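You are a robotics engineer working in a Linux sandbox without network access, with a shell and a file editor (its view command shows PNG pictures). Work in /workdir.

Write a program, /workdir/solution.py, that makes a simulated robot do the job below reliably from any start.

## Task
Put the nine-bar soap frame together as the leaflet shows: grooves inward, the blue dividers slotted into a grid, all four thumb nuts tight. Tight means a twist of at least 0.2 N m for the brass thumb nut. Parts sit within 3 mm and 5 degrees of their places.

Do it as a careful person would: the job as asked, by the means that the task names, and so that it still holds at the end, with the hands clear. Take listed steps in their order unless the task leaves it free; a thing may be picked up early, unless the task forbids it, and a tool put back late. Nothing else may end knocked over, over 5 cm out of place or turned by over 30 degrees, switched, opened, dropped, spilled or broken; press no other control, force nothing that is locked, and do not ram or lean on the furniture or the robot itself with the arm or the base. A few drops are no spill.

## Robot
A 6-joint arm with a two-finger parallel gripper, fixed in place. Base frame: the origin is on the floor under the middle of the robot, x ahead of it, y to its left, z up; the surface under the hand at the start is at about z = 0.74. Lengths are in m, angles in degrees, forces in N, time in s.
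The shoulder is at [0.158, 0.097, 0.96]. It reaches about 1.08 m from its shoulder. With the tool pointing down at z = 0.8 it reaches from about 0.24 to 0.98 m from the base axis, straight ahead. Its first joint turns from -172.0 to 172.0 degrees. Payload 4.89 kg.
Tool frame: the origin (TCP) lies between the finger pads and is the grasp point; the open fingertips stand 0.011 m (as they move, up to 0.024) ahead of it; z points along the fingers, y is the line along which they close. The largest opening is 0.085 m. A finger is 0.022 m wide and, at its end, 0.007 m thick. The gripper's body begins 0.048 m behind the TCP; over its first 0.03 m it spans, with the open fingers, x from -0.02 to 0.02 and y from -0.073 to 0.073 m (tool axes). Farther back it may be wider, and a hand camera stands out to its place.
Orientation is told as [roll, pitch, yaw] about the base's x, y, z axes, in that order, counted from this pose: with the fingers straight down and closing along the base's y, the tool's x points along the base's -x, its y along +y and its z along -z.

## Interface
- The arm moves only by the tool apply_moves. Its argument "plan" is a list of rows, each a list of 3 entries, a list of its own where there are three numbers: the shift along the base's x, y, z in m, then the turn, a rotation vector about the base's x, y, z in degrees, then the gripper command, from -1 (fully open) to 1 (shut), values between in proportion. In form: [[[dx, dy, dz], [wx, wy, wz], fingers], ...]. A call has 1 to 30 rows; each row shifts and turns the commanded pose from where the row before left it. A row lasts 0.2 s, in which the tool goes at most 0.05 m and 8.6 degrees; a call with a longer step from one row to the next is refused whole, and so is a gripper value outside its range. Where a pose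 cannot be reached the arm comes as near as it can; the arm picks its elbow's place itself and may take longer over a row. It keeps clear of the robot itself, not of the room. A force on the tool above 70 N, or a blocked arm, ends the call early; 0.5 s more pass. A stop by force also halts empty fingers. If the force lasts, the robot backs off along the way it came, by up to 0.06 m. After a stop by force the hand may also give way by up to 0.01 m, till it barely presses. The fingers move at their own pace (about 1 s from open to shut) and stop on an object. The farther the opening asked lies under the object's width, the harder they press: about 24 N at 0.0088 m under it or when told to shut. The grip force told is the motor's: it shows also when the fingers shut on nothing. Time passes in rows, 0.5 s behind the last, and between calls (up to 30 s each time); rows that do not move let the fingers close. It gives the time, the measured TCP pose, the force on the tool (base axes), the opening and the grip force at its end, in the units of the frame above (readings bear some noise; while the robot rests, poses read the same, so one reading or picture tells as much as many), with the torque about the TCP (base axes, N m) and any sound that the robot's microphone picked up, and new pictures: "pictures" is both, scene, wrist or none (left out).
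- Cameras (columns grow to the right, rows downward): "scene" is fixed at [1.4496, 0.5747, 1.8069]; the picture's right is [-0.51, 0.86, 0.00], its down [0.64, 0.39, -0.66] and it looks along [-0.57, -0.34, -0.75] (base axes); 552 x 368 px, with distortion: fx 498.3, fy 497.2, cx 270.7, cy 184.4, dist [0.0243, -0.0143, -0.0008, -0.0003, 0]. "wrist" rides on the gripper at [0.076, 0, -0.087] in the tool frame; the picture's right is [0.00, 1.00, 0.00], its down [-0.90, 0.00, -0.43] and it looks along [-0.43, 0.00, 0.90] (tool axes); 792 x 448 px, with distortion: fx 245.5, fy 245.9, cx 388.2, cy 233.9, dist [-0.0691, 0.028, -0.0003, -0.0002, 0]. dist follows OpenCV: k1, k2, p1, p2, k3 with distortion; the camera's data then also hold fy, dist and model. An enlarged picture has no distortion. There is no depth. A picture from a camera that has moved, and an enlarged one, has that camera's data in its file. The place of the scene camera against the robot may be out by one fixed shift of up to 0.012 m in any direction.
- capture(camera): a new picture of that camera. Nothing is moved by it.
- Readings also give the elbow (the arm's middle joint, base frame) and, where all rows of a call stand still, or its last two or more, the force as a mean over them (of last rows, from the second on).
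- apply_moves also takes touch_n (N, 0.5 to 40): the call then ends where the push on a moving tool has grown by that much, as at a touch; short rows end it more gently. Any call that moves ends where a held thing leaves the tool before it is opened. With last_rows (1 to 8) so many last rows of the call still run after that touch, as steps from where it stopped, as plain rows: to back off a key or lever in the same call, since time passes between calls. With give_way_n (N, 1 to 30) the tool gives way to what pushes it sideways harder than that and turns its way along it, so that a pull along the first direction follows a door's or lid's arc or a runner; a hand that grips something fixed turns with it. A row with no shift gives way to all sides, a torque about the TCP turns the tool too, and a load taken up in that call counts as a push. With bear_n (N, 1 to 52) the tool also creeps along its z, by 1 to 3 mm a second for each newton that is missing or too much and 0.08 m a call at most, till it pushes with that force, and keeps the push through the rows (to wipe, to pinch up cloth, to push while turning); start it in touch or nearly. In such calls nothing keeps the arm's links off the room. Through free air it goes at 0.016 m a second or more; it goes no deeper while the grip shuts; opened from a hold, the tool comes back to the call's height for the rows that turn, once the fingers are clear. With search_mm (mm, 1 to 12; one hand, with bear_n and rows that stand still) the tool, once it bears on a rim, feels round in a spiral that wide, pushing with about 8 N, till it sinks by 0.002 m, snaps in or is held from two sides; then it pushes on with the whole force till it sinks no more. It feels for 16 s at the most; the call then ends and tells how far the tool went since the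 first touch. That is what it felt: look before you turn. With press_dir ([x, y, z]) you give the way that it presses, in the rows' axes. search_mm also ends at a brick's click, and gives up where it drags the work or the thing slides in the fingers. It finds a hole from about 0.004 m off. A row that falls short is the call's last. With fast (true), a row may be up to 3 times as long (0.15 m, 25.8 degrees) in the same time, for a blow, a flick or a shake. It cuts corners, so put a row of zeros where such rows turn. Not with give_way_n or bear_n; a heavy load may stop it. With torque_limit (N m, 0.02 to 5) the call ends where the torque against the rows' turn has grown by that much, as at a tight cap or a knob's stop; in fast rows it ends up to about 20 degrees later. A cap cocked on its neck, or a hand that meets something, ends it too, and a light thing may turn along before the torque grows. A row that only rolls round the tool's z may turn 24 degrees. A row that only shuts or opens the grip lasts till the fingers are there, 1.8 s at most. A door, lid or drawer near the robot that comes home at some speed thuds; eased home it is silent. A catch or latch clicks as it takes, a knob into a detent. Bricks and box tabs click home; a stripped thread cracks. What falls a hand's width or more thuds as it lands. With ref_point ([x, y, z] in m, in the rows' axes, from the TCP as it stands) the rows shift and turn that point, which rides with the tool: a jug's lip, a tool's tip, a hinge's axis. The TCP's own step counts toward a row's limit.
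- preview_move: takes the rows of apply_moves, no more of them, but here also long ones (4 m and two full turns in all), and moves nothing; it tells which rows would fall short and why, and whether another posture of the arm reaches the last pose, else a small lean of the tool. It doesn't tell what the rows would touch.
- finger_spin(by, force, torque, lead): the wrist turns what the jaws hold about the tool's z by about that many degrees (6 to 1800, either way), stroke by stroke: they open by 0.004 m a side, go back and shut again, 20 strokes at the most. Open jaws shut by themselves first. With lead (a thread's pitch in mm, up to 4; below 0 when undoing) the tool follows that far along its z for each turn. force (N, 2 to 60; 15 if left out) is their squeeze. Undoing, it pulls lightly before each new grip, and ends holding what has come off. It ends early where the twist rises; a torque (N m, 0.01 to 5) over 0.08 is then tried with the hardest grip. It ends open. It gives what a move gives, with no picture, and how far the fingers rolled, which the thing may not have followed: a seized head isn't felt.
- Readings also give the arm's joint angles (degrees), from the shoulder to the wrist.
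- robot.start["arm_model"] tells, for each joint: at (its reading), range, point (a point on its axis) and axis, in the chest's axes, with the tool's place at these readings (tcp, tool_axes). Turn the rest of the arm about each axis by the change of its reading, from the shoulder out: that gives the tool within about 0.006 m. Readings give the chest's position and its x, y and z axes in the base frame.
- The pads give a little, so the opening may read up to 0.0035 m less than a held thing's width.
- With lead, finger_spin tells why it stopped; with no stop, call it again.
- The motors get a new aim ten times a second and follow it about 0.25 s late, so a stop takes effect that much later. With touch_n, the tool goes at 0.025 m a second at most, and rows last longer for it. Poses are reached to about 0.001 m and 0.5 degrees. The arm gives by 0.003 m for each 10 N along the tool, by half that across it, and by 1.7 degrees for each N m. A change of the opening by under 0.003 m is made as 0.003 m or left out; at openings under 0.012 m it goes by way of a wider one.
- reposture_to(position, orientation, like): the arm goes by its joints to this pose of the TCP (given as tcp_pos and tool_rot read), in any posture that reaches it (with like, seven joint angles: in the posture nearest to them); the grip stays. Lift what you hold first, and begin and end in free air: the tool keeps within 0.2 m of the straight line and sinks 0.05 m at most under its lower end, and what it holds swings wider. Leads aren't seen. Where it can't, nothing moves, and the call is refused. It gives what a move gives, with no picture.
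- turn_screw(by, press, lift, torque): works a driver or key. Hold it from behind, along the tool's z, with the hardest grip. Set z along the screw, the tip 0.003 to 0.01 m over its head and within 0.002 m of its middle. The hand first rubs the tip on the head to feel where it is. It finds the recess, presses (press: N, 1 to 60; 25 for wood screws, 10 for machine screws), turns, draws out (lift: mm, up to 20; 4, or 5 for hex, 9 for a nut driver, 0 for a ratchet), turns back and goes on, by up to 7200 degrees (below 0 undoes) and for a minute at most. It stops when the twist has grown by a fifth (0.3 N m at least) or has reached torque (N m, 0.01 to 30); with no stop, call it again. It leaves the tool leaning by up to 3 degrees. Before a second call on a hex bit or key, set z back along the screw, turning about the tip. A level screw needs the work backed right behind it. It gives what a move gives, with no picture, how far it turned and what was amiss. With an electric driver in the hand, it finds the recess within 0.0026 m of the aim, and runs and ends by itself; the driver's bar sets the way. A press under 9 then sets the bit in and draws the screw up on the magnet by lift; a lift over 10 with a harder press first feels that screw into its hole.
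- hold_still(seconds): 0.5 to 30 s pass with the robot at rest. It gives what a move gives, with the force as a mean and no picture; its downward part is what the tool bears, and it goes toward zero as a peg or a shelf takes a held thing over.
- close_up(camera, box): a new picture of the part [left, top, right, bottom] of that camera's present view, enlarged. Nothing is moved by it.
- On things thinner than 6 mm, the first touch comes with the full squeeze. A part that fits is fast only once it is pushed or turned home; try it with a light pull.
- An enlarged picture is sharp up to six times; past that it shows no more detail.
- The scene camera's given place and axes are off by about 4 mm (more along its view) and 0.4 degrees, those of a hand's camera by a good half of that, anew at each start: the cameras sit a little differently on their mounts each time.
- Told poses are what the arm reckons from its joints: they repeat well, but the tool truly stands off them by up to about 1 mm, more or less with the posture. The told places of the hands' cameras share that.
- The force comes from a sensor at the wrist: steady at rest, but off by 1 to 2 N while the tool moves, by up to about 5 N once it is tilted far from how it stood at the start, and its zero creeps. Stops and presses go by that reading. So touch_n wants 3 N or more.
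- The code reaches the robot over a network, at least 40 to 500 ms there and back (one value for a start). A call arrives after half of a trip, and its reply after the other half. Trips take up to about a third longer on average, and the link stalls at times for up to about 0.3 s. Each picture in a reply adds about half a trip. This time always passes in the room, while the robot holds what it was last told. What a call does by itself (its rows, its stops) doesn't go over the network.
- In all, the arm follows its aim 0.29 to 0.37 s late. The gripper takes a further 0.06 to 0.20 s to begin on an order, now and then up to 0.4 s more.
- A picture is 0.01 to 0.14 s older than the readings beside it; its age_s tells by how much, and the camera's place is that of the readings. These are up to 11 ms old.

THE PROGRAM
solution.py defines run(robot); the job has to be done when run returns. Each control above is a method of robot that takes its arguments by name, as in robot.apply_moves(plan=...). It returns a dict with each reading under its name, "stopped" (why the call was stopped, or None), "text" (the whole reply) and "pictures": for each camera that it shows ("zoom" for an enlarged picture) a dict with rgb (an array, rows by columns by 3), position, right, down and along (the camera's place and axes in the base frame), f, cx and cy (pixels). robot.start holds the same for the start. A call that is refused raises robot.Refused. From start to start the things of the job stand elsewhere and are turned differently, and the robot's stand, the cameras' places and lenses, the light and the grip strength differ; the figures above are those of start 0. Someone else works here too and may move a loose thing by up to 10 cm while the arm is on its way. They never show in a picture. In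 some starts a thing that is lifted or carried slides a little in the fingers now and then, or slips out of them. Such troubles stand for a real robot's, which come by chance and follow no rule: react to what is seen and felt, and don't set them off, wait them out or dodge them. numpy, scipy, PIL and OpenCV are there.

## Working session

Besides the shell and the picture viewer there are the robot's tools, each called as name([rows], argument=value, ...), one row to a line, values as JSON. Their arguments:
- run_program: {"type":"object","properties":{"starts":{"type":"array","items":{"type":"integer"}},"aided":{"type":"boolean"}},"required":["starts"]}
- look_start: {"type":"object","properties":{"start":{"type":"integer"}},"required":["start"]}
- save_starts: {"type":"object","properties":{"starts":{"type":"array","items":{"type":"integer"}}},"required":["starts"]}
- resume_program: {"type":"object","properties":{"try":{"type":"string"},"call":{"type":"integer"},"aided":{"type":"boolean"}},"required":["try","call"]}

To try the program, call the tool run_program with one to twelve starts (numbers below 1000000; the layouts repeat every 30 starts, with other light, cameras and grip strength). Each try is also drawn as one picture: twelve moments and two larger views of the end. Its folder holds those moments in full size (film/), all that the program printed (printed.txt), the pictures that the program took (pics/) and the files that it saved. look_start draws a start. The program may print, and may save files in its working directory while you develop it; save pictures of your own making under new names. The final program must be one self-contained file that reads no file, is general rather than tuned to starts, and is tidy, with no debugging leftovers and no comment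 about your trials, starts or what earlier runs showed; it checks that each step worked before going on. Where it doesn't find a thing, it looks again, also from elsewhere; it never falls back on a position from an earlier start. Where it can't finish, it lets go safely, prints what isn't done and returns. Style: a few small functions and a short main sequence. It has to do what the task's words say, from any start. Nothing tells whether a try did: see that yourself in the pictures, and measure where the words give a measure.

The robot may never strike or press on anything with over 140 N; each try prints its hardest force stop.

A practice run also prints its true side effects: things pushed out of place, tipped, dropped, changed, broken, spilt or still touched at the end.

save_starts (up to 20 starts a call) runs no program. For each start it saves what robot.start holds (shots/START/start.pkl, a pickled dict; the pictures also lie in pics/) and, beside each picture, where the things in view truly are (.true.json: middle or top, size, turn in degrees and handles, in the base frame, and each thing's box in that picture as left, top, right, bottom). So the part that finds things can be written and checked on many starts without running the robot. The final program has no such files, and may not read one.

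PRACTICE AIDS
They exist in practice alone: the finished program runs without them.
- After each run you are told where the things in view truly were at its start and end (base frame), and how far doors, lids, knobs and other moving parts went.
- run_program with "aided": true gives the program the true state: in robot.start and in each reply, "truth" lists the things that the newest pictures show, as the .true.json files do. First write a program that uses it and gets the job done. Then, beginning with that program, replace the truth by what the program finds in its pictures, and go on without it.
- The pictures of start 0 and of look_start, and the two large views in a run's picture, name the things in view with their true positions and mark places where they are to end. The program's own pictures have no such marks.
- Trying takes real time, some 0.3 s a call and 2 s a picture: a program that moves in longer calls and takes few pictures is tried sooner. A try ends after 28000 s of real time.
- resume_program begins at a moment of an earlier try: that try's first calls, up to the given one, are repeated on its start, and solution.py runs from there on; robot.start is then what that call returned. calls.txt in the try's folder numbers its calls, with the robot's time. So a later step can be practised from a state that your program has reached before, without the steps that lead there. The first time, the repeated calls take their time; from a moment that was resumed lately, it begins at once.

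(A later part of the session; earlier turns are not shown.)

View /workdir/pics/layouts.png

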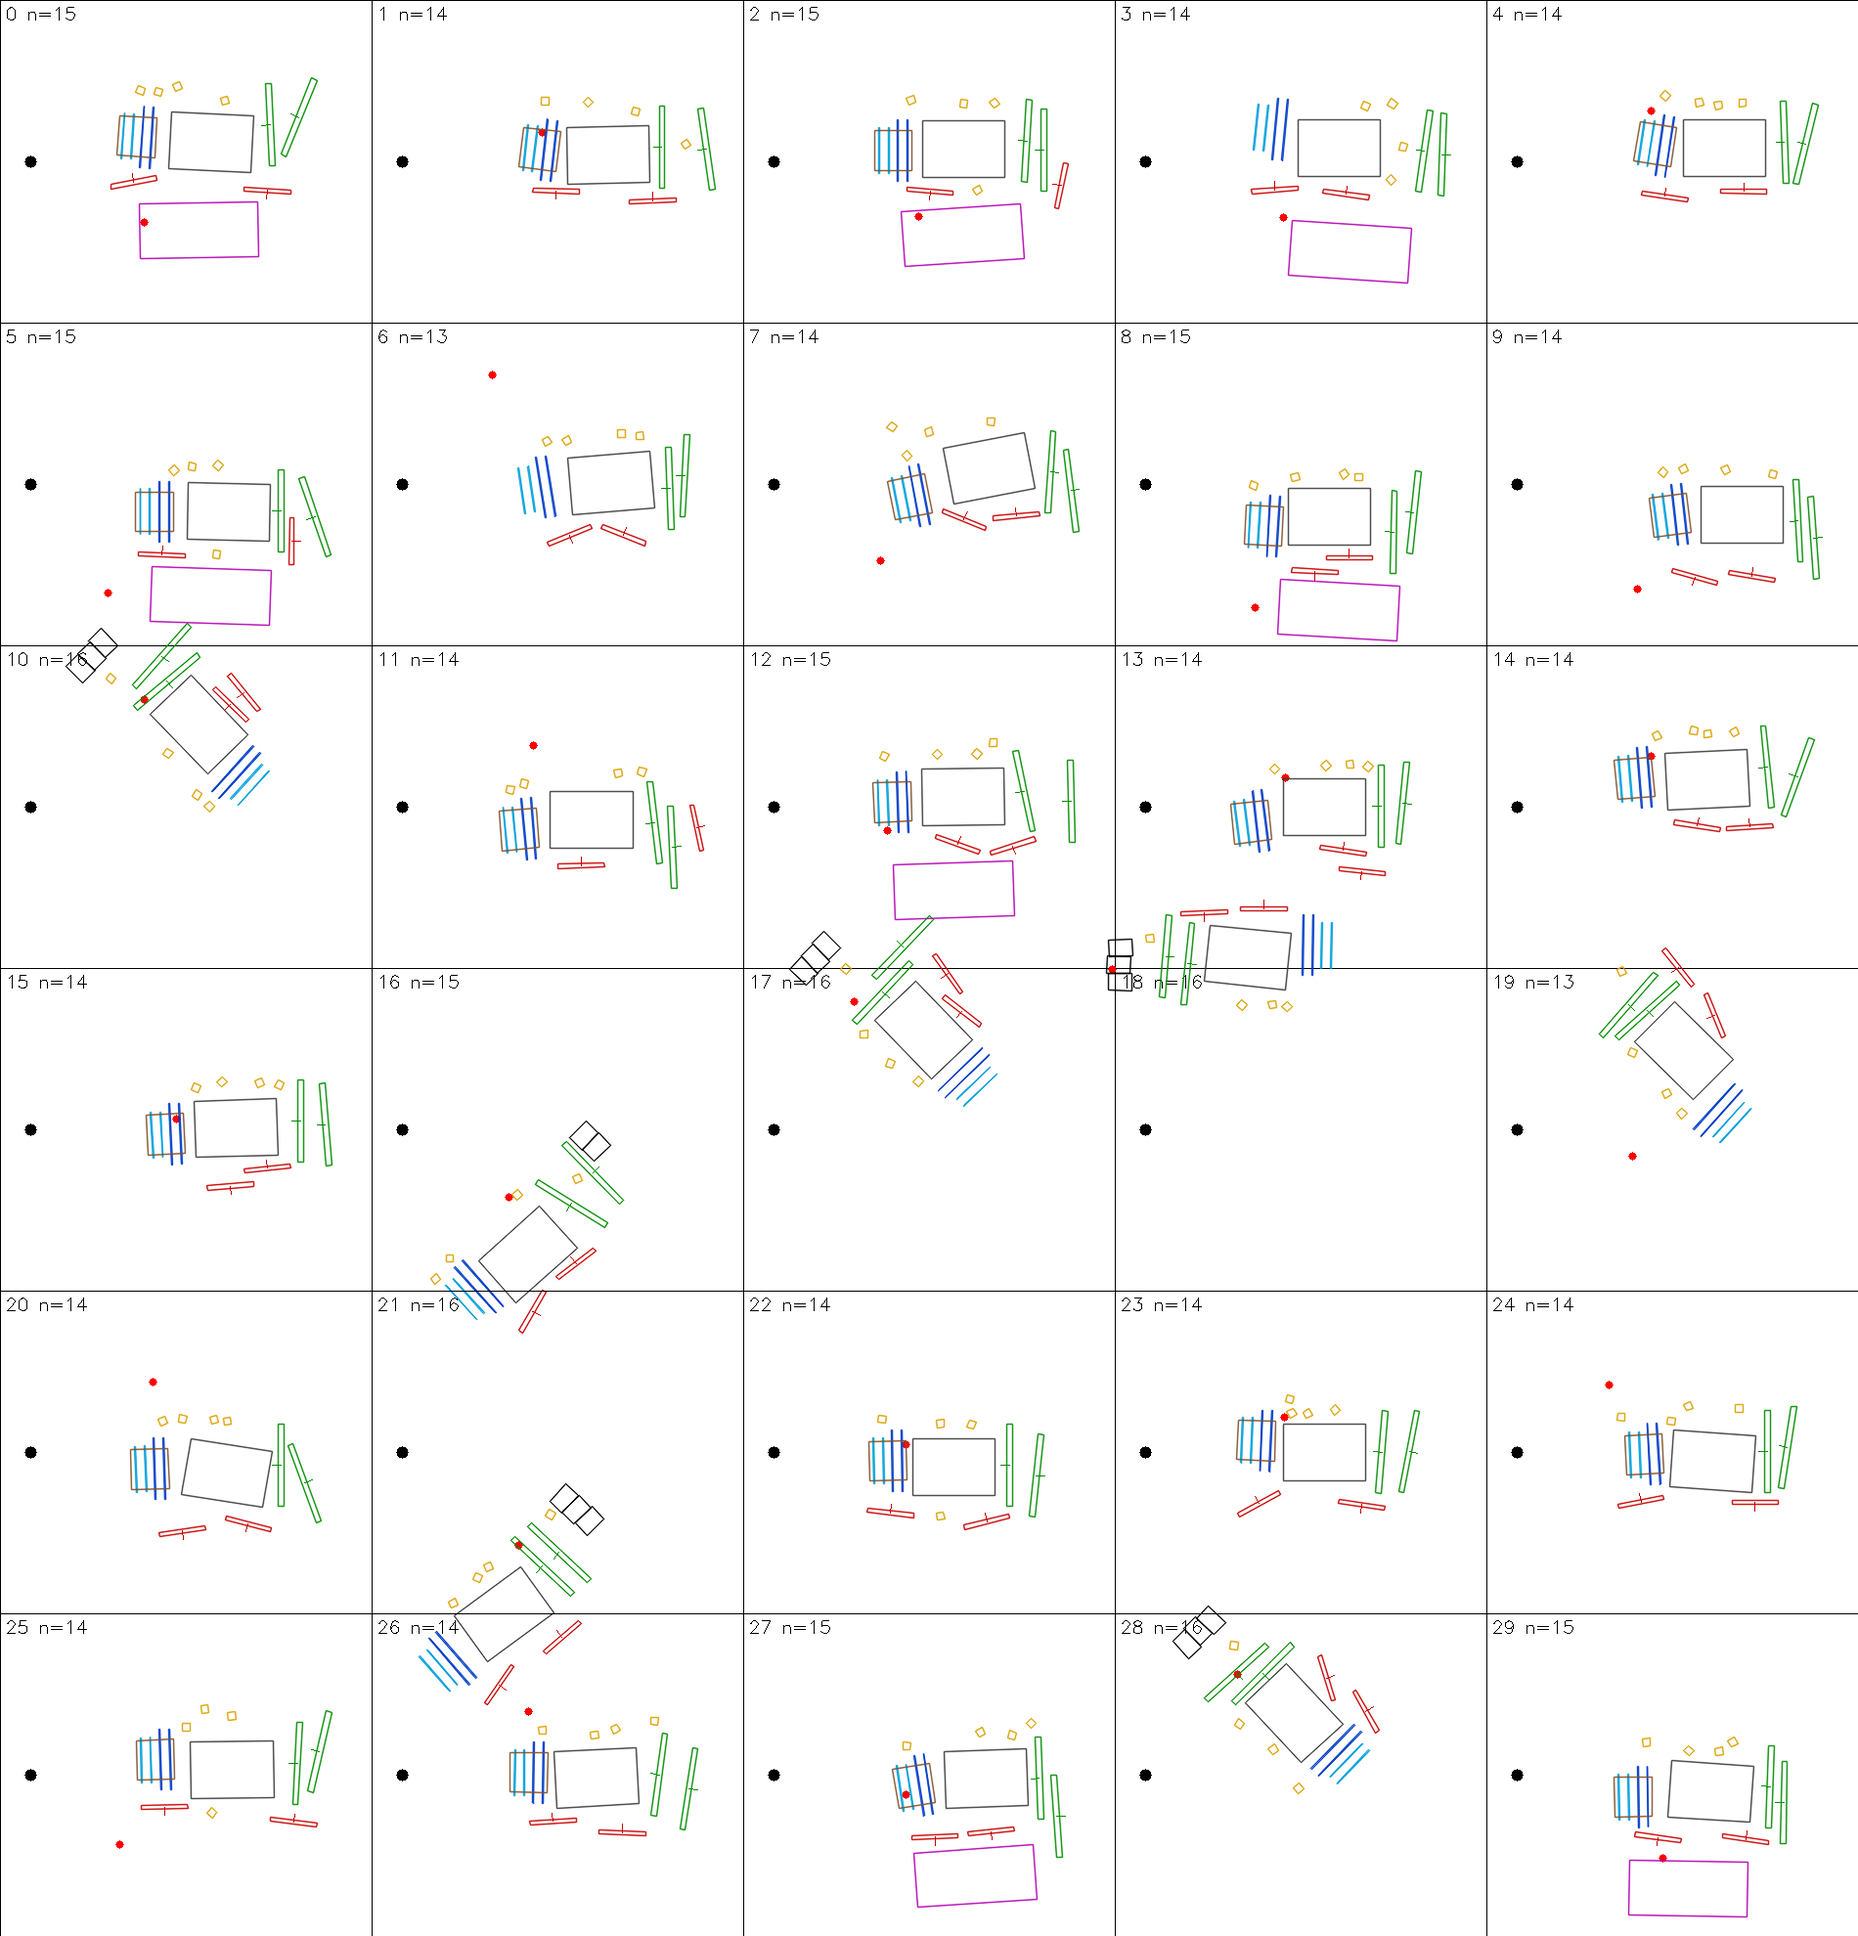

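```bash
cd /workdir; cat > solution.py <<'E'
import numpy as np
def run(robot):
    print(robot.start.keys())
    print([m for m in dir(robot) if not m.startswith('_')])
    r=robot.close_up(camera='scene',box=[300,20,530,210])
    print(r['text']); print({k:v for k,v in r['pictures']['zoom'].items() if k!='rgb'}, r['pictures']['zoom']['rgb'].shape)
    robot.close_up(camera='scene',box=[330,40,440,120])
    robot.close_up(camera='scene',box=[400,70,510,150])
    robot.close_up(camera='scene',box=[310,90,420,170])
    robot.close_up(camera='scene',box=[370,120,480,200])
    robot.close_up(camera='scene',box=[145,85,275,165])
    robot.close_up(camera='scene',box=[215,230,375,360])
    robot.close_up(camera='scene',box=[295,135,440,285])
    robot.close_up(camera='scene',box=[150,130,290,220])
E
```

```text
(no output)
```

run_program(starts=[3], aided=true)

```text
start 3: the program ran to its end; ended at 3 s after 9 calls; force stops 0; side effects: none; picture: runs/004_start3/film.png
truly, at the start (base frame, m): frame base middle [0.74, 0.047, 0.779], turned 180.0 degrees; long wall middle [1.104, 0.024, 0.765], turned -92.0 degrees; end wall middle [0.765, -0.116, 0.765], turned -8.0 degrees; long divider strip middle [0.55, 0.111, 0.78], turned -96.0 degrees; short divider strip middle [0.483, 0.117, 0.78], turned -96.0 degrees; long wall middle [1.042, 0.036, 0.765], turned 82.0 degrees; end wall middle [0.515, -0.101, 0.765], turned 4.0 degrees; long divider strip middle [0.516, 0.114, 0.78], turned -96.0 degrees; short divider strip middle [0.449, 0.121, 0.78], turned -96.0 degrees; brass thumb nut middle [0.967, 0.051, 0.748], turned 167.0 degrees; brass thumb nut middle [0.833, 0.196, 0.748], turned -23.0 degrees; brass thumb nut middle [0.929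, 0.203, 0.748], turned -33.0 degrees; brass thumb nut middle [0.924, -0.065, 0.748], turned 41.0 degrees; leaflet middle [0.78, -0.319, 0.873], turned 176.0 degrees
truly, at the end (base frame, m): frame base middle [0.74, 0.047, 0.779], turned 180.0 degrees; long wall middle [1.104, 0.024, 0.765], turned -92.0 degrees; end wall middle [0.765, -0.116, 0.765], turned -8.0 degrees; long divider strip middle [0.55, 0.111, 0.78], turned -96.0 degrees; short divider strip middle [0.483, 0.117, 0.78], turned -96.0 degrees; long wall middle [1.042, 0.036, 0.765], turned 82.0 degrees; end wall middle [0.515, -0.101, 0.765], turned 4.0 degrees; long divider strip middle [0.516, 0.114, 0.78], turned -96.0 degrees; short divider strip middle [0.449, 0.121, 0.78], turned -96.0 degrees; brass thumb nut middle [0.967, 0.051, 0.748], turned 167.0 degrees; brass thumb nut middle [0.833, 0.196, 0.748], turned -23.0 degrees; brass thumb nut middle [0.929, 0.203, 0.748], turned -33.0 degrees; brass thumb nut middle [0.924, -0.065, 0.748], turned 41.0 degrees; leaflet middle [0.78, -0.319, 0.873], turned 176.0 degrees
dict_keys(['stopped', 'text', 'time_s', 'tcp_pos', 'tool_rot', 'ft_force', 'wrist_torque', 'grip_width', 'gripper_force', 'joint angles', 'elbow', 'chest position', 'chest axes', 'truth', 'pictures', 'arm_model'])
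['Refused', 'start']
1.96 times; it has an f, cx and cy of its own
{'position': array([0.1241, 0.3707, 1.3809]), 'right': array([-0.494 , -0.8694,  0.    ]), 'down': array([-0.5505,  0.3128, -0.774 ]), 'along': array([ 0.673 , -0.3824, -0.6332]), 'f': 842.5, 'cx': -1.5, 'cy': 321.8, 'age_s': 0.043} (372, 552, 3)
```

```bash
cd /workdir; ls runs/004_start3 runs/004_start3/*; cat runs/004_start3/calls.txt; cat > mont.py <<'E'
import sys
from PIL import Image
out=sys.argv[1]; cols=int(sys.argv[2]); sc=float(sys.argv[3]); fs=sys.argv[4:]
ims=[Image.open(f).convert('RGB') for f in fs]
ims=[i.resize((int(i.width*sc),int(i.height*sc)),Image.LANCZOS) for i in ims]
w=max(i.width for i in ims);h=max(i.height for i in ims)
rows=(len(ims)+cols-1)//cols
m=Image.new('RGB',(w*cols,h*rows))
for k,i in enumerate(ims): m.paste(i,((k%cols)*w,(k//cols)*h))
m.save(out)
E
python3 mont.py pics/m.png 3 1 runs/004_start3/pics/*zoom*.png
```

```text
runs/004_start3/calls.txt
runs/004_start3/film.png
runs/004_start3/printed.txt
runs/004_start3/solution.py

runs/004_start3:
calls.txt
film
film.png
pics
printed.txt
solution.py

runs/004_start3/film:
00_0s.png
01_0s.png
02_0s.png
03_0s.png
04_0s.png
05_0s.png
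06_3s.png
07_3s.png
08_3s.png
09_3s.png
10_3s.png
11_3s.png

runs/004_start3/pics:
000_scene.json
000_scene.png
000_wrist.json
000_wrist.png
001_zoom.json
001_zoom.png
002_zoom.json
002_zoom.png
003_zoom.json
003_zoom.png
004_zoom.json
004_zoom.png
005_zoom.json
005_zoom.png
006_zoom.json
006_zoom.png
007_zoom.json
007_zoom.png
008_zoom.json
008_zoom.png
009_zoom.json
009_zoom.png
1 0.1 s close_up
2 0.4 s close_up
3 0.7 s close_up
4 1.0 s close_up
5 1.3 s close_up
6 1.6 s close_up
7 1.9 s close_up
8 2.2 s close_up
9 2.5 s close_up
```

View /workdir/pics/m.png

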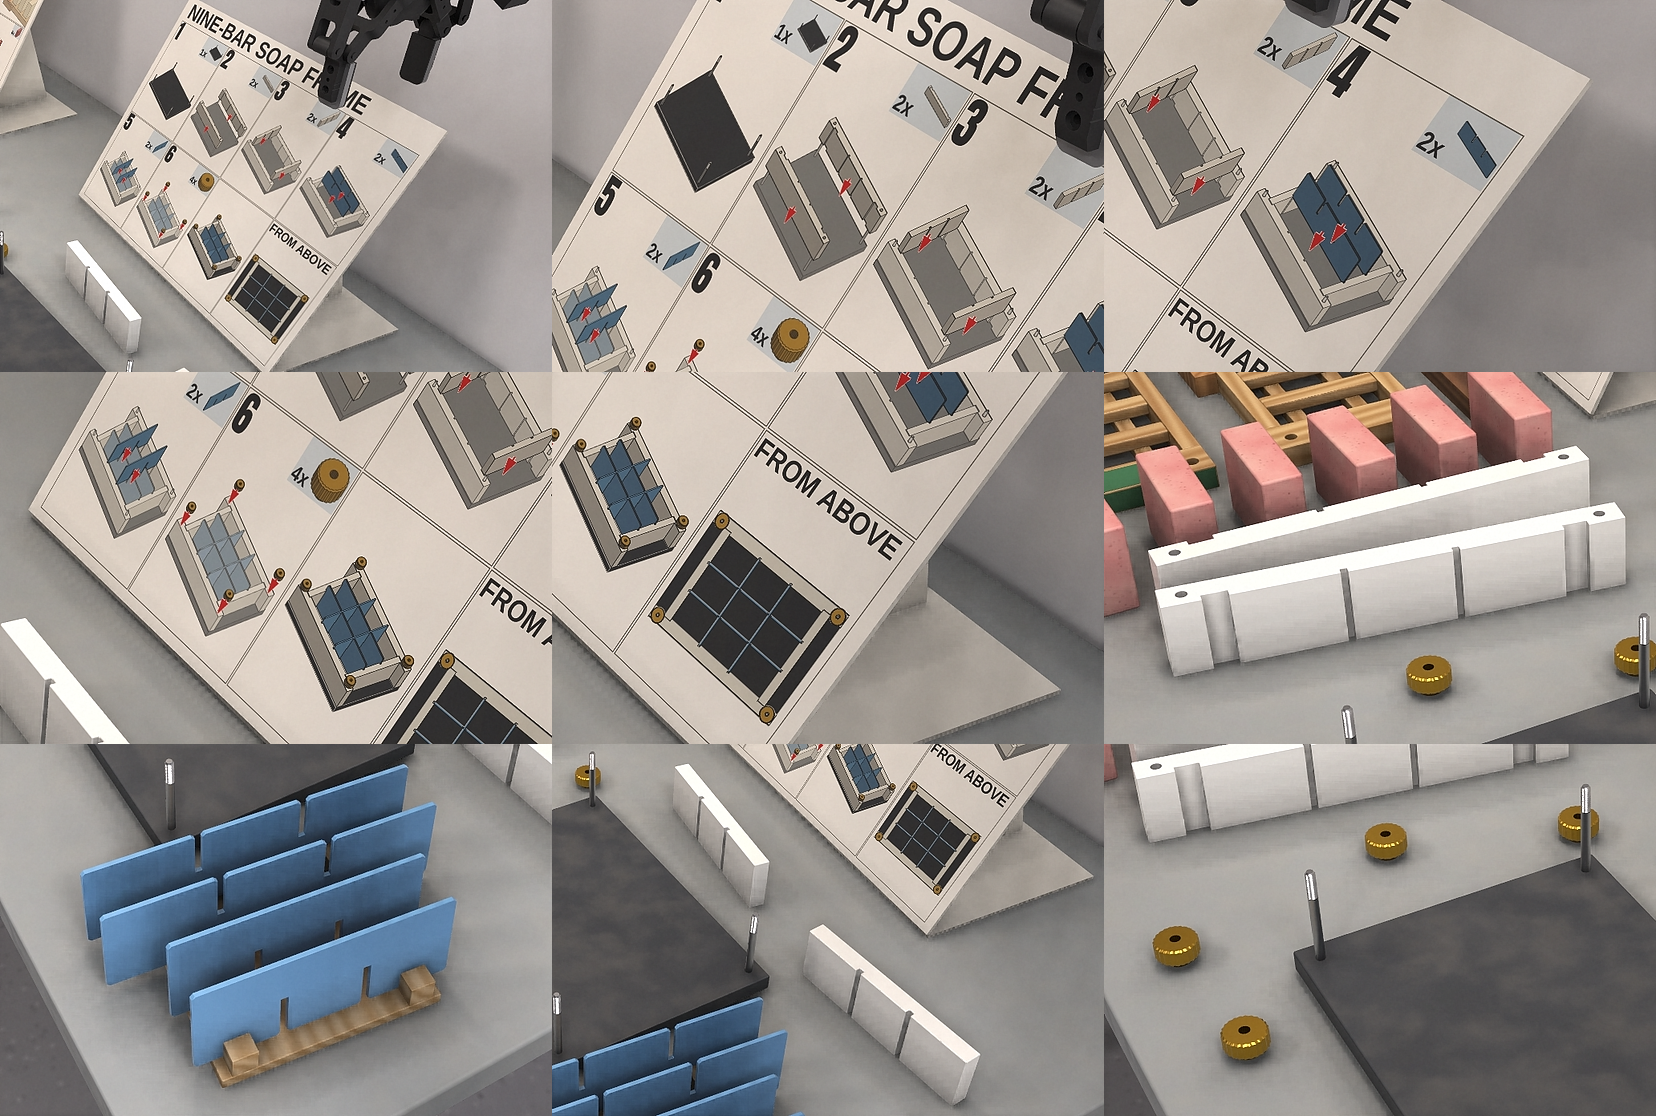

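View /workdir/runs/004_start3/film.png

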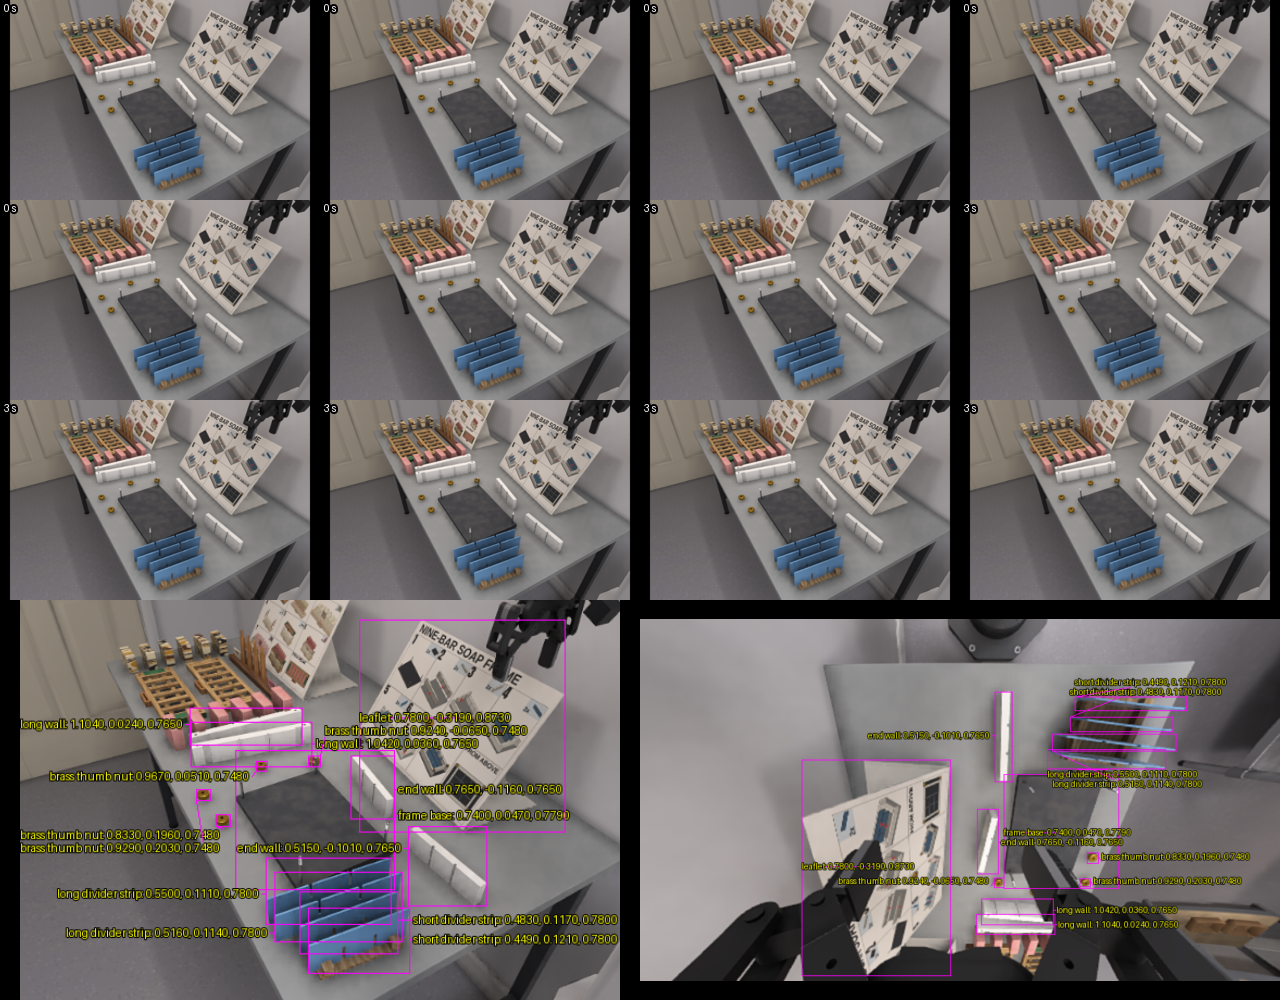

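```bash
cd /workdir; python3 -c "
import pickle,numpy as np
from PIL import Image
L=[10,16,17,18,19,21,28,13,25]
im=Image.new('RGB',(552*3,368*3))
for i,s in enumerate(L):
    st=pickle.load(open(f'shots/{s}/start.pkl','rb'))
    im.paste(Image.fromarray(st['pictures']['scene']['rgb']),((i%3)*552,(i//3)*368))
im.save('pics/m.png')
"; grep -A17 -E "start (10|16|18|21) " summ.txt | grep -v strip
```

```text
== start 10 [0.4571, 0.376, 1.0017] [-0.1, -0.1, 0.1] cam [ 0.7422 -0.286   1.603 ] sh [0.06, 0.0, 0.0] [-0.0, 0.0001, 0.9599]
   brass thumb nut        [0.341, 0.452, 0.748] [0.026, 0.026, 0.016] 143.0 0
   brass thumb nut        [0.543, 0.188, 0.748] [0.026, 0.026, 0.016] 56.0 0
   brass thumb nut        [0.645, 0.041, 0.748] [0.026, 0.026, 0.016] -32.0 0
   brass thumb nut        [0.689, 0.001, 0.748] [0.026, 0.026, 0.016] -136.0 0
   end wall               [0.763, 0.36, 0.765] [0.164, 0.015, 0.05] 136.0 0
   end wall               [0.81, 0.403, 0.765] [0.164, 0.015, 0.05] 129.0 0
   frame base             [0.653, 0.29, 0.779] [0.29, 0.2, 0.078] 134.0 0
   long wall              [0.521, 0.531, 0.765] [0.29, 0.02, 0.05] -132.0 0
   long wall              [0.539, 0.442, 0.765] [0.29, 0.02, 0.05] -140.0 0
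   rose clay soap bar     [0.234, 0.487, 0.77] [0.083, 0.06, 0.028] -44.0 90
   rose clay soap bar     [0.275, 0.531, 0.77] [0.083, 0.06, 0.028] -47.0 90
   rose clay soap bar     [0.314, 0.577, 0.77] [0.083, 0.06, 0.028] -46.0 90
== start 11 [0.5198, 0.2148, 1.0236] [0.0, 0.0, 0.0] cam [1.3643 0.3689 1.4048] sh [0.06, 0.0, 0.0] [0.0001, -0.0, 0.96]
--
== start 16 [0.4362, -0.2384, 1.0378] [0.0, 0.0, 0.0] cam [-0.1684 -0.6377  1.3888] sh [0.06, 0.0, 0.0] [-0.0003, -0.0001, 0.9599]
   brass thumb nut        [0.176, -0.527, 0.748] [0.026, 0.026, 0.016] -53.0 0
   brass thumb nut        [0.226, -0.455, 0.748] [0.026, 0.026, 0.016] -91.0 0
   brass thumb nut        [0.464, -0.23, 0.748] [0.026, 0.026, 0.016] 129.0 0
   brass thumb nut        [0.676, -0.174, 0.748] [0.026, 0.026, 0.016] 115.0 0
   end wall               [0.518, -0.643, 0.765] [0.164, 0.015, 0.05] -120.0 0
   end wall               [0.671, -0.474, 0.765] [0.164, 0.015, 0.05] 37.0 0
   frame base             [0.501, -0.441, 0.779] [0.29, 0.2, 0.078] -138.0 0
   long wall              [0.655, -0.262, 0.765] [0.29, 0.02, 0.05] 148.0 0
   long wall              [0.73, -0.154, 0.765] [0.29, 0.02, 0.05] -46.0 0
   rose clay soap bar     [0.699, -0.022, 0.77] [0.083, 0.06, 0.028] -134.0 90
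   rose clay soap bar     [0.743, -0.063, 0.77] [0.083, 0.06, 0.028] -137.0 90
== start 17 [0.343, 0.45, 1.0898] [0.0, 0.0, 0.0] cam [ 0.7436 -0.2376  1.5161] sh [0.06, 0.0, 0.0] [-0.0002, 0.0001, 0.96]
   brass thumb nut        [0.313, 0.566, 0.748] [0.026, 0.026, 0.016] 140.0 0
--
== start 18 [-0.0571, 0.5649, 1.0669] [0.1, -0.1, -0.1] cam [0.9637 0.0617 1.8024] sh [0.06, 0.0, 0.0] [-0.0001, 0.0002, 0.9599]
   brass thumb nut        [0.074, 0.673, 0.748] [0.026, 0.026, 0.016] 6.0 0
   brass thumb nut        [0.398, 0.438, 0.748] [0.026, 0.026, 0.016] 139.0 0
   brass thumb nut        [0.506, 0.44, 0.748] [0.026, 0.026, 0.016] 99.0 0
   brass thumb nut        [0.558, 0.433, 0.748] [0.026, 0.026, 0.016] -138.0 0
   end wall               [0.266, 0.764, 0.765] [0.164, 0.015, 0.05] -178.0 0
   end wall               [0.475, 0.778, 0.765] [0.164, 0.015, 0.05] 0.0 0
   frame base             [0.419, 0.606, 0.779] [0.29, 0.2, 0.078] -6.0 0
   long wall              [0.13, 0.61, 0.765] [0.29, 0.02, 0.05] -95.0 0
   long wall              [0.207, 0.584, 0.765] [0.29, 0.02, 0.05] -96.0 0
   rose clay soap bar     [-0.036, 0.58, 0.77] [0.083, 0.06, 0.028] -1.0 90
   rose clay soap bar     [-0.031, 0.52, 0.77] [0.083, 0.06, 0.028] -2.0 90
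   rose clay soap bar     [-0.029, 0.64, 0.77] [0.083, 0.06, 0.028] 2.0 90
== start 19 [0.4654, -0.0952, 1.0657] [-0.1, 0.0, 0.0] cam [ 0.9176 -0.2556  1.5079] sh [0.06, 0.0, 0.0] [0.0001, -0.0, 0.9601]
--
== start 21 [0.4704, -0.3277, 1.0839] [0.0, 0.0, 0.0] cam [-0.2783 -0.7628  1.4758] sh [0.06, 0.0, 0.0] [-0.0001, -0.0001, 0.9599]
   brass thumb nut        [0.238, -0.534, 0.748] [0.026, 0.026, 0.016] 117.0 0
   brass thumb nut        [0.325, -0.443, 0.748] [0.026, 0.026, 0.016] -23.0 0
   brass thumb nut        [0.361, -0.405, 0.748] [0.026, 0.026, 0.016] -157.0 0
   brass thumb nut        [0.581, -0.221, 0.748] [0.026, 0.026, 0.016] -119.0 0
   end wall               [0.4, -0.821, 0.765] [0.164, 0.015, 0.05] -125.0 0
   end wall               [0.622, -0.653, 0.765] [0.164, 0.015, 0.05] 41.0 0
   frame base             [0.417, -0.572, 0.779] [0.29, 0.2, 0.078] -144.0 0
   long wall              [0.553, -0.403, 0.765] [0.29, 0.02, 0.05] 137.0 0
   long wall              [0.612, -0.355, 0.765] [0.29, 0.02, 0.05] 137.0 0
   rose clay soap bar     [0.628, -0.164, 0.77] [0.083, 0.06, 0.028] -134.0 90
   rose clay soap bar     [0.673, -0.204, 0.77] [0.083, 0.06, 0.028] -137.0 90
   rose clay soap bar     [0.718, -0.243, 0.77] [0.083, 0.06, 0.028] -136.0 90
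== start 22 [0.5235, 0.0253, 0.993] [0.1, 0.1, 0.0] cam [1.2988 0.2409 1.5121] sh [0.06, 0.0, 0.0] [-0.0002, -0.0, 0.96]
```

View /workdir/pics/m.png

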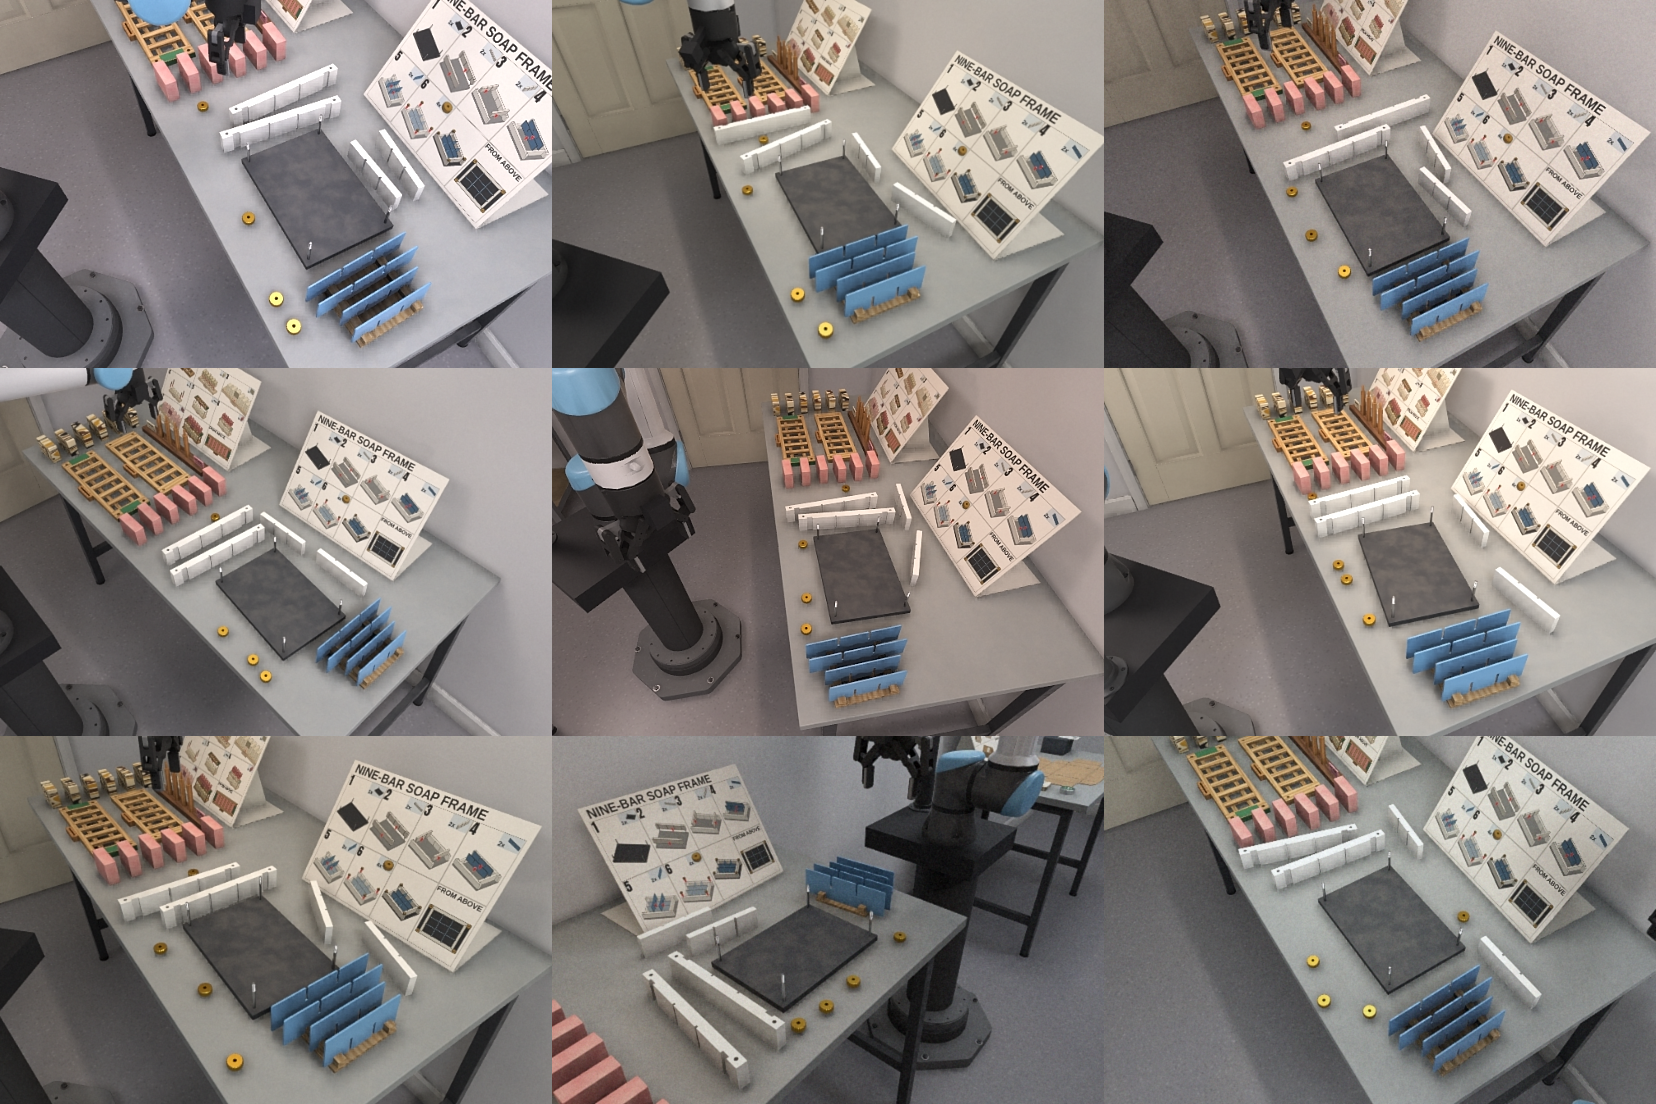

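```bash
cd /workdir; cat > truthlib.py <<'E'
import json,pickle,numpy as np
def things(s):
    th={}
    for cam in ('scene','wrist'):
        for t in json.load(open(f'/workdir/shots/{s}/pics/000_{cam}.true.json'))['things']:
            th[(t['name'],tuple(t['centre']))]=t
    return list(th.values())
def start(s): return pickle.load(open(f'/workdir/shots/{s}/start.pkl','rb'))
E
python3 -c "
from truthlib import *
ax=np.array([0.06,0])
for s in range(30):
    out=[]
    for t in things(s):
        c=np.array(t['centre'][:2]); a=np.radians(t['yaw']); u=np.array([np.cos(a),np.sin(a)]); v=np.array([-u[1],u[0]])
        r=np.linalg.norm(c-ax)
        if t['name']=='frame base':
            out.insert(0,'stud %.3f'%max(np.linalg.norm(c+u*i*.135+v*j*.087-ax) for i in(1,-1) for j in (1,-1)))
            B=c
        elif 'wall' in t['name'] and r>0.88:
            ds=[np.linalg.norm(c+u*k-ax) for k in np.linspace(-1,1,41)*t['size'][0]/2]
            rad=(c-ax)/r
            out.append('%s c%.3f min%.3f ang%.0f'%(t['name'][0].upper(),r,min(ds),np.degrees(np.arcsin(abs(u@rad)))))
        elif 'nut' in t['name'] and r>0.88: out.append('N %.3f'%r)
    print(s,' | '.join(out))
"

```

```text
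0 stud 0.787 | L c0.957 min0.890 ang31
1 stud 0.866 | L c0.915 min0.914 ang3 | E c0.892 min0.812 ang79 | L c1.072 min1.067 ang6 | N 1.001
2 stud 0.813 | L c0.893 min0.885 ang8 | E c1.016 min1.010 ang6 | L c0.951 min0.950 ang2
3 stud 0.826 | L c1.044 min1.043 ang3 | L c0.983 min0.968 ang10 | N 0.908 | N 0.892
4 stud 0.875 | L c0.943 min0.943 ang2 | L c1.018 min0.984 ang17
5 stud 0.851 | L c0.886 min0.881 ang6 | E c0.941 min0.928 ang11 | L c1.008 min0.954 ang26
6 stud 0.880 | L c0.942 min0.941 ang3 | L c0.994 min0.991 ang5
7 stud 0.906 | L c0.974 min0.968 ang6 | L c1.046 min1.035 ang8
8 stud 0.808 | L c0.950 min0.950 ang0 | L c0.890 min0.877 ang10
9 stud 0.947 | L c0.998 min0.982 ang10 | E c0.888 min0.808 ang78 | L c1.060 min1.034 ang14 | N 0.901
10 stud 0.791
11 stud 0.812 | L c0.890 min0.875 ang11 | E c1.039 min1.019 ang16 | L c0.961 min0.942 ang12
12 stud 0.809 | L c0.883 min0.873 ang8 | L c1.047 min1.047 ang0
13 stud 0.770 | L c0.905 min0.899 ang7
14 stud 0.821 | L c0.892 min0.891 ang3 | L c0.992 min0.938 ang26
15 stud 0.863 | L c0.950 min0.950 ang2 | L c1.038 min1.036 ang4 | N 0.890
16 stud 0.729
17 stud 0.751
18 stud 0.844 | E c0.882 min0.846 ang28
19 stud 0.782
20 stud 0.837 | L c0.881 min0.880 ang3 | L c0.970 min0.915 ang27
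21 stud 0.781 | E c0.889 min0.847 ang33
22 stud 0.780 | L c0.928 min0.928 ang1
23 stud 0.770 | L c0.928 min0.911 ang11
24 stud 0.831 | L c0.880 min0.880 ang0 | L c0.952 min0.938 ang10
25 stud 0.849 | L c1.020 min0.986 ang18 | E c0.940 min0.858 ang87 | L c0.940 min0.936 ang5
26 stud 0.826 | L c0.904 min0.895 ang8 | L c1.010 min1.004 ang6 | N 0.908
27 stud 0.891 | L c0.934 min0.933 ang3 | L c1.006 min0.985 ang12 | N 0.924
28 stud 0.700
29 stud 0.825 | L c0.891 min0.891 ang1 | L c0.944 min0.941 ang5
```

```bash
cd /workdir; mkdir -p dev
cat > solution.py <<'E'
import numpy as np, pickle
from scipy.spatial.transform import Rotation as Rot
R0=np.diag([-1.,1,-1])
def down(yaw): return Rot.from_euler('z',yaw,degrees=True).as_matrix()@R0
class A:
    def __init__(s,robot): s.r=robot; s.last=robot.start; s.g=-1
    def pose(s): return np.array(s.last['tcp_pos']),Rot.from_euler('xyz',s.last['tool_rot'],degrees=True).as_matrix()@R0
    def go(s,p,R,**k):
        p0,Ra=s.pose(); d=np.array(p)-p0; w=Rot.from_matrix(R@Ra.T).as_rotvec(degrees=True)
        n=int(max(np.linalg.norm(d)/.04,np.linalg.norm(w)/8,1))+1
        s.last=s.r.apply_moves(plan=[[list(d/n),list(w/n),s.g]]*n+[[[0,0,0],[0,0,0],s.g]],**k)
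        print('go',np.round(p,4),'->',s.last['tcp_pos'],s.last['tool_rot'],s.last['joint angles'],s.last['stopped'],s.last['time_s'])
def run(robot):
    a=A(robot); log=[]
    print(robot.start['truth'] if 'truth' in robot.start else '')
    def shot(box=None):
        r=robot.capture(camera='wrist') if box is None else robot.close_up(camera='wrist',box=box)
        p=list(r['pictures'].values())[0]
        print('  pic',r['text'][:200].replace('\n','|'),p['rgb'].shape,p['f'],p['position'],list(r.keys()))
    a.go([.46,-.2,1.1],down(0))
    a.go([.68,.07,1.1],down(0)); shot()
    print(a.last['text'])
    for i in range(2):
        a.last=robot.apply_moves(plan=[[[0,0,0],[0,0,0],-1]]); print(a.last['tcp_pos'],a.last['tool_rot'])
    for i in range(3):
        a.last=robot.apply_moves(plan=[[[0.0002,0,0],[0,0,0.1],-1]]); print(a.last['tcp_pos'],a.last['tool_rot'])
    a.go([.68,.07,.95],down(0)); shot(); shot([196,20,596,246]); shot([330,100,462,175]); shot([0,0,792,448])
    a.go([.74,.07,.93],down(90)); shot(); shot([96,20,696,330])
    a.go([.74,.07,.93],down(0)); shot()
    a.go([.66,.07,.93],down(-90)); shot(); shot([96,20,696,330])
    a.go([.90,.13,.88],down(0)); shot(); shot([96,20,696,330])
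    a.go([.46,.085,.9],down(0)); shot(); shot([146,20,646,300])
    a.go([.42,-.05,.87],down(0)); shot(); shot([246,0,546,300])
    print(robot.preview_move(plan=[[[0.55,.05,-.07],[0,0,0],-1]])['text'])
    print(robot.preview_move(plan=[[[0.65,.05,-.07],[0,0,0],-1]]))
    print(robot.preview_move(plan=[[[0.65,.05,-.07],[0,-30,0],-1]])['text'])
    a.go([.6,.05,.9],down(0))
    for g in (-.5,0,.25,.5,.75,.9,1,-1):
        r=robot.apply_moves(plan=[[[0,0,0],[0,0,0],g]]); print(g,r['grip_width'],r['gripper_force'],r['time_s'])
        if g in(.5,1): shot()
E
```

```text
(no output)
```

run_program(starts=[0], aided=true)

```text
start 0: the program ran to its end; ended at 47 s after 44 calls; force stops 0; side effects: none; picture: runs/005_start0/film.png
truly, at the start (base frame, m): frame base middle [0.694, 0.068, 0.779], turned 177.0 degrees; long wall middle [0.903, 0.129, 0.765], turned 93.0 degrees; end wall middle [0.893, -0.103, 0.765], turned 176.0 degrees; long divider strip middle [0.485, 0.083, 0.78], turned -94.0 degrees; short divider strip middle [0.418, 0.088, 0.78], turned -94.0 degrees; long wall middle [1.004, 0.155, 0.765], turned 68.0 degrees; end wall middle [0.422, -0.074, 0.765], turned 11.0 degrees; long divider strip middle [0.451, 0.086, 0.78], turned -94.0 degrees; short divider strip middle [0.384, 0.091, 0.78], turned -94.0 degrees; brass thumb nut middle [0.743, 0.214, 0.748], turned -160.0 degrees; brass thumb nut middle [0.446, 0.251, 0.748], turned 159.0 degrees; brass thumb nut middle [0.576, 0.263, 0.748], turned 24.0 degrees; brass thumb nut middle [0.509, 0.245, 0.748], turned 71.0 degrees; leaflet middle [0.652, -0.242, 0.873], turned -179.0 degrees; divider holder middle [0.434, 0.087, 0.752], turned 176.0 degrees
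truly, at the end (base frame, m): frame base middle [0.694, 0.068, 0.779], turned 177.0 degrees; long wall middle [0.903, 0.129, 0.765], turned 93.0 degrees; end wall middle [0.893, -0.103, 0.765], turned 176.0 degrees; long divider strip middle [0.485, 0.083, 0.78], turned -94.0 degrees; short divider strip middle [0.418, 0.088, 0.78], turned -94.0 degrees; long wall middle [1.004, 0.155, 0.765], turned 68.0 degrees; end wall middle [0.422, -0.074, 0.765], turned 11.0 degrees; long divider strip middle [0.451, 0.086, 0.78], turned -94.0 degrees; short divider strip middle [0.384, 0.091, 0.78], turned -94.0 degrees; brass thumb nut middle [0.743, 0.214, 0.748], turned -160.0 degrees; brass thumb nut middle [0.446, 0.251, 0.748], turned 159.0 degrees; brass thumb nut middle [0.576, 0.263, 0.748], turned 24.0 degrees; brass thumb nut middle [0.509, 0.245, 0.748], turned 71.0 degrees; divider holder middle [0.434, 0.087, 0.752], turned 176.0 degrees; leaflet middle [0.652, -0.242, 0.873], turned -179.0 degrees
9, 0.765], 'size': [0.29, 0.02, 0.05], 'yaw': 93.0, 'tilt': 0, 'foot_top_z': [0.74, 0.79]}, {'name': 'end wall', 'centre': [0.893, -0.103, 0.765], 'size': [0.164, 0.015, 0.05], 'yaw': 176.0, 'tilt': 0, 'foot_top_z': [0.74, 0.79]}, {'name': 'long divider strip', 'centre': [0.485, 0.083, 0.78], 'size': [0.216, 0.003, 0.064], 'yaw': -94.0, 'tilt': 0, 'foot_top_z': [0.748, 0.812]}, {'name': 'short divider strip', 'centre': [0.418, 0.088, 0.78], 'size': [0.162, 0.003, 0.064], 'yaw': -94.0, 'tilt': 2, 'foot_top_z': [0.748, 0.812]}, {'name': 'long wall', 'centre': [1.004, 0.155, 0.765], 'size': [0.29, 0.02, 0.05], 'yaw': 68.0, 'tilt': 0, 'foot_top_z': [0.74, 0.79]}, {'name': 'end wall', 'centre': [0.422, -0.074, 0.765], 'size': [0.164, 0.015, 0.05], 'yaw': 11.0, 'tilt': 0,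 'foot_top_z': [0.74, 0.79]}, {'name': 'long divider strip', 'centre': [0.451, 0.086, 0.78], 'size': [0.216, 0.003, 0.064], 'yaw': -94.0, 'tilt': 0, 'foot_top_z': [0.748, 0.812]}, {'name': 'short divider strip', 'centre': [0.384, 0.091, 0.78], 'size': [0.162, 0.003, 0.064], 'yaw': -94.0, 'tilt': 2, 'foot_top_z': [0.748, 0.812]}, {'name': 'brass thumb nut', 'centre': [0.743, 0.214, 0.748], 'size': [0.026, 0.026, 0.016], 'yaw': -160.0, 'tilt': 0, 'foot_top_z': [0.74, 0.756]}, {'name': 'brass thumb nut', 'centre': [0.446, 0.251, 0.748], 'size': [0.026, 0.026, 0.016], 'yaw': 159.0, 'tilt': 0, 'foot_top_z': [0.74, 0.756]}, {'name': 'brass thumb nut', 'centre': [0.576, 0.263, 0.748], 'size': [0.026, 0.026, 0.016], 'yaw': 24.0, 'tilt': 0, 'foot_top_z': [0.74, 0.756]}, {'name': 'brass thumb nut', 'centre': [0.509, 0.245, 0.748], 'size': [0.026, 0.026, 0.016], 'yaw': 71.0, 'tilt': 0, 'foot_top_z': [0.74, 0.756]}, {'name': 'divider holder', 'centre': [0.434, 0.087, 0.752], 'size': [0.132, 0.14, 0.024], 'yaw': 176.0, 'tilt': 0, 'foot_top_z': [0.74, 0.764]}, {'name': 'leaflet', 'centre': [0.652, -0.242, 0.873], 'size': [0.42, 0.193, 0.265], 'yaw': -179.0, 'tilt': 0, 'foot_top_z': [0.74, 1.005]}], 'pictures': {}}
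every row is in reach
go [0.6  0.05 0.9 ] -> [0.6003, 0.0502, 0.8999] [0.1, 0.3, -0.5] [-9.0, 14.8, 0.0, 110.9, 125.4, 89.9, -8.5] None 35.9
-0.5 0.0645 0.0 37.2
0 0.0425 0.0 38.5
0.25 0.032 0.1 39.7
0.5 0.0213 0.0 41.0
  pic taken (448, 792, 3) 245.5 [0.5247 0.0513 0.9868] ['stopped', 'text', 'taken', 'truth', 'pictures']
0.75 0.01 0.0 42.6
0.9 0.0045 0.1 43.8
1 0.0 19.5 44.9
  pic taken (448, 792, 3) 245.5 [0.5247 0.0513 0.9868] ['stopped', 'text', 'taken', 'truth', 'pictures']
-1 0.0853 0.1 47.3
```

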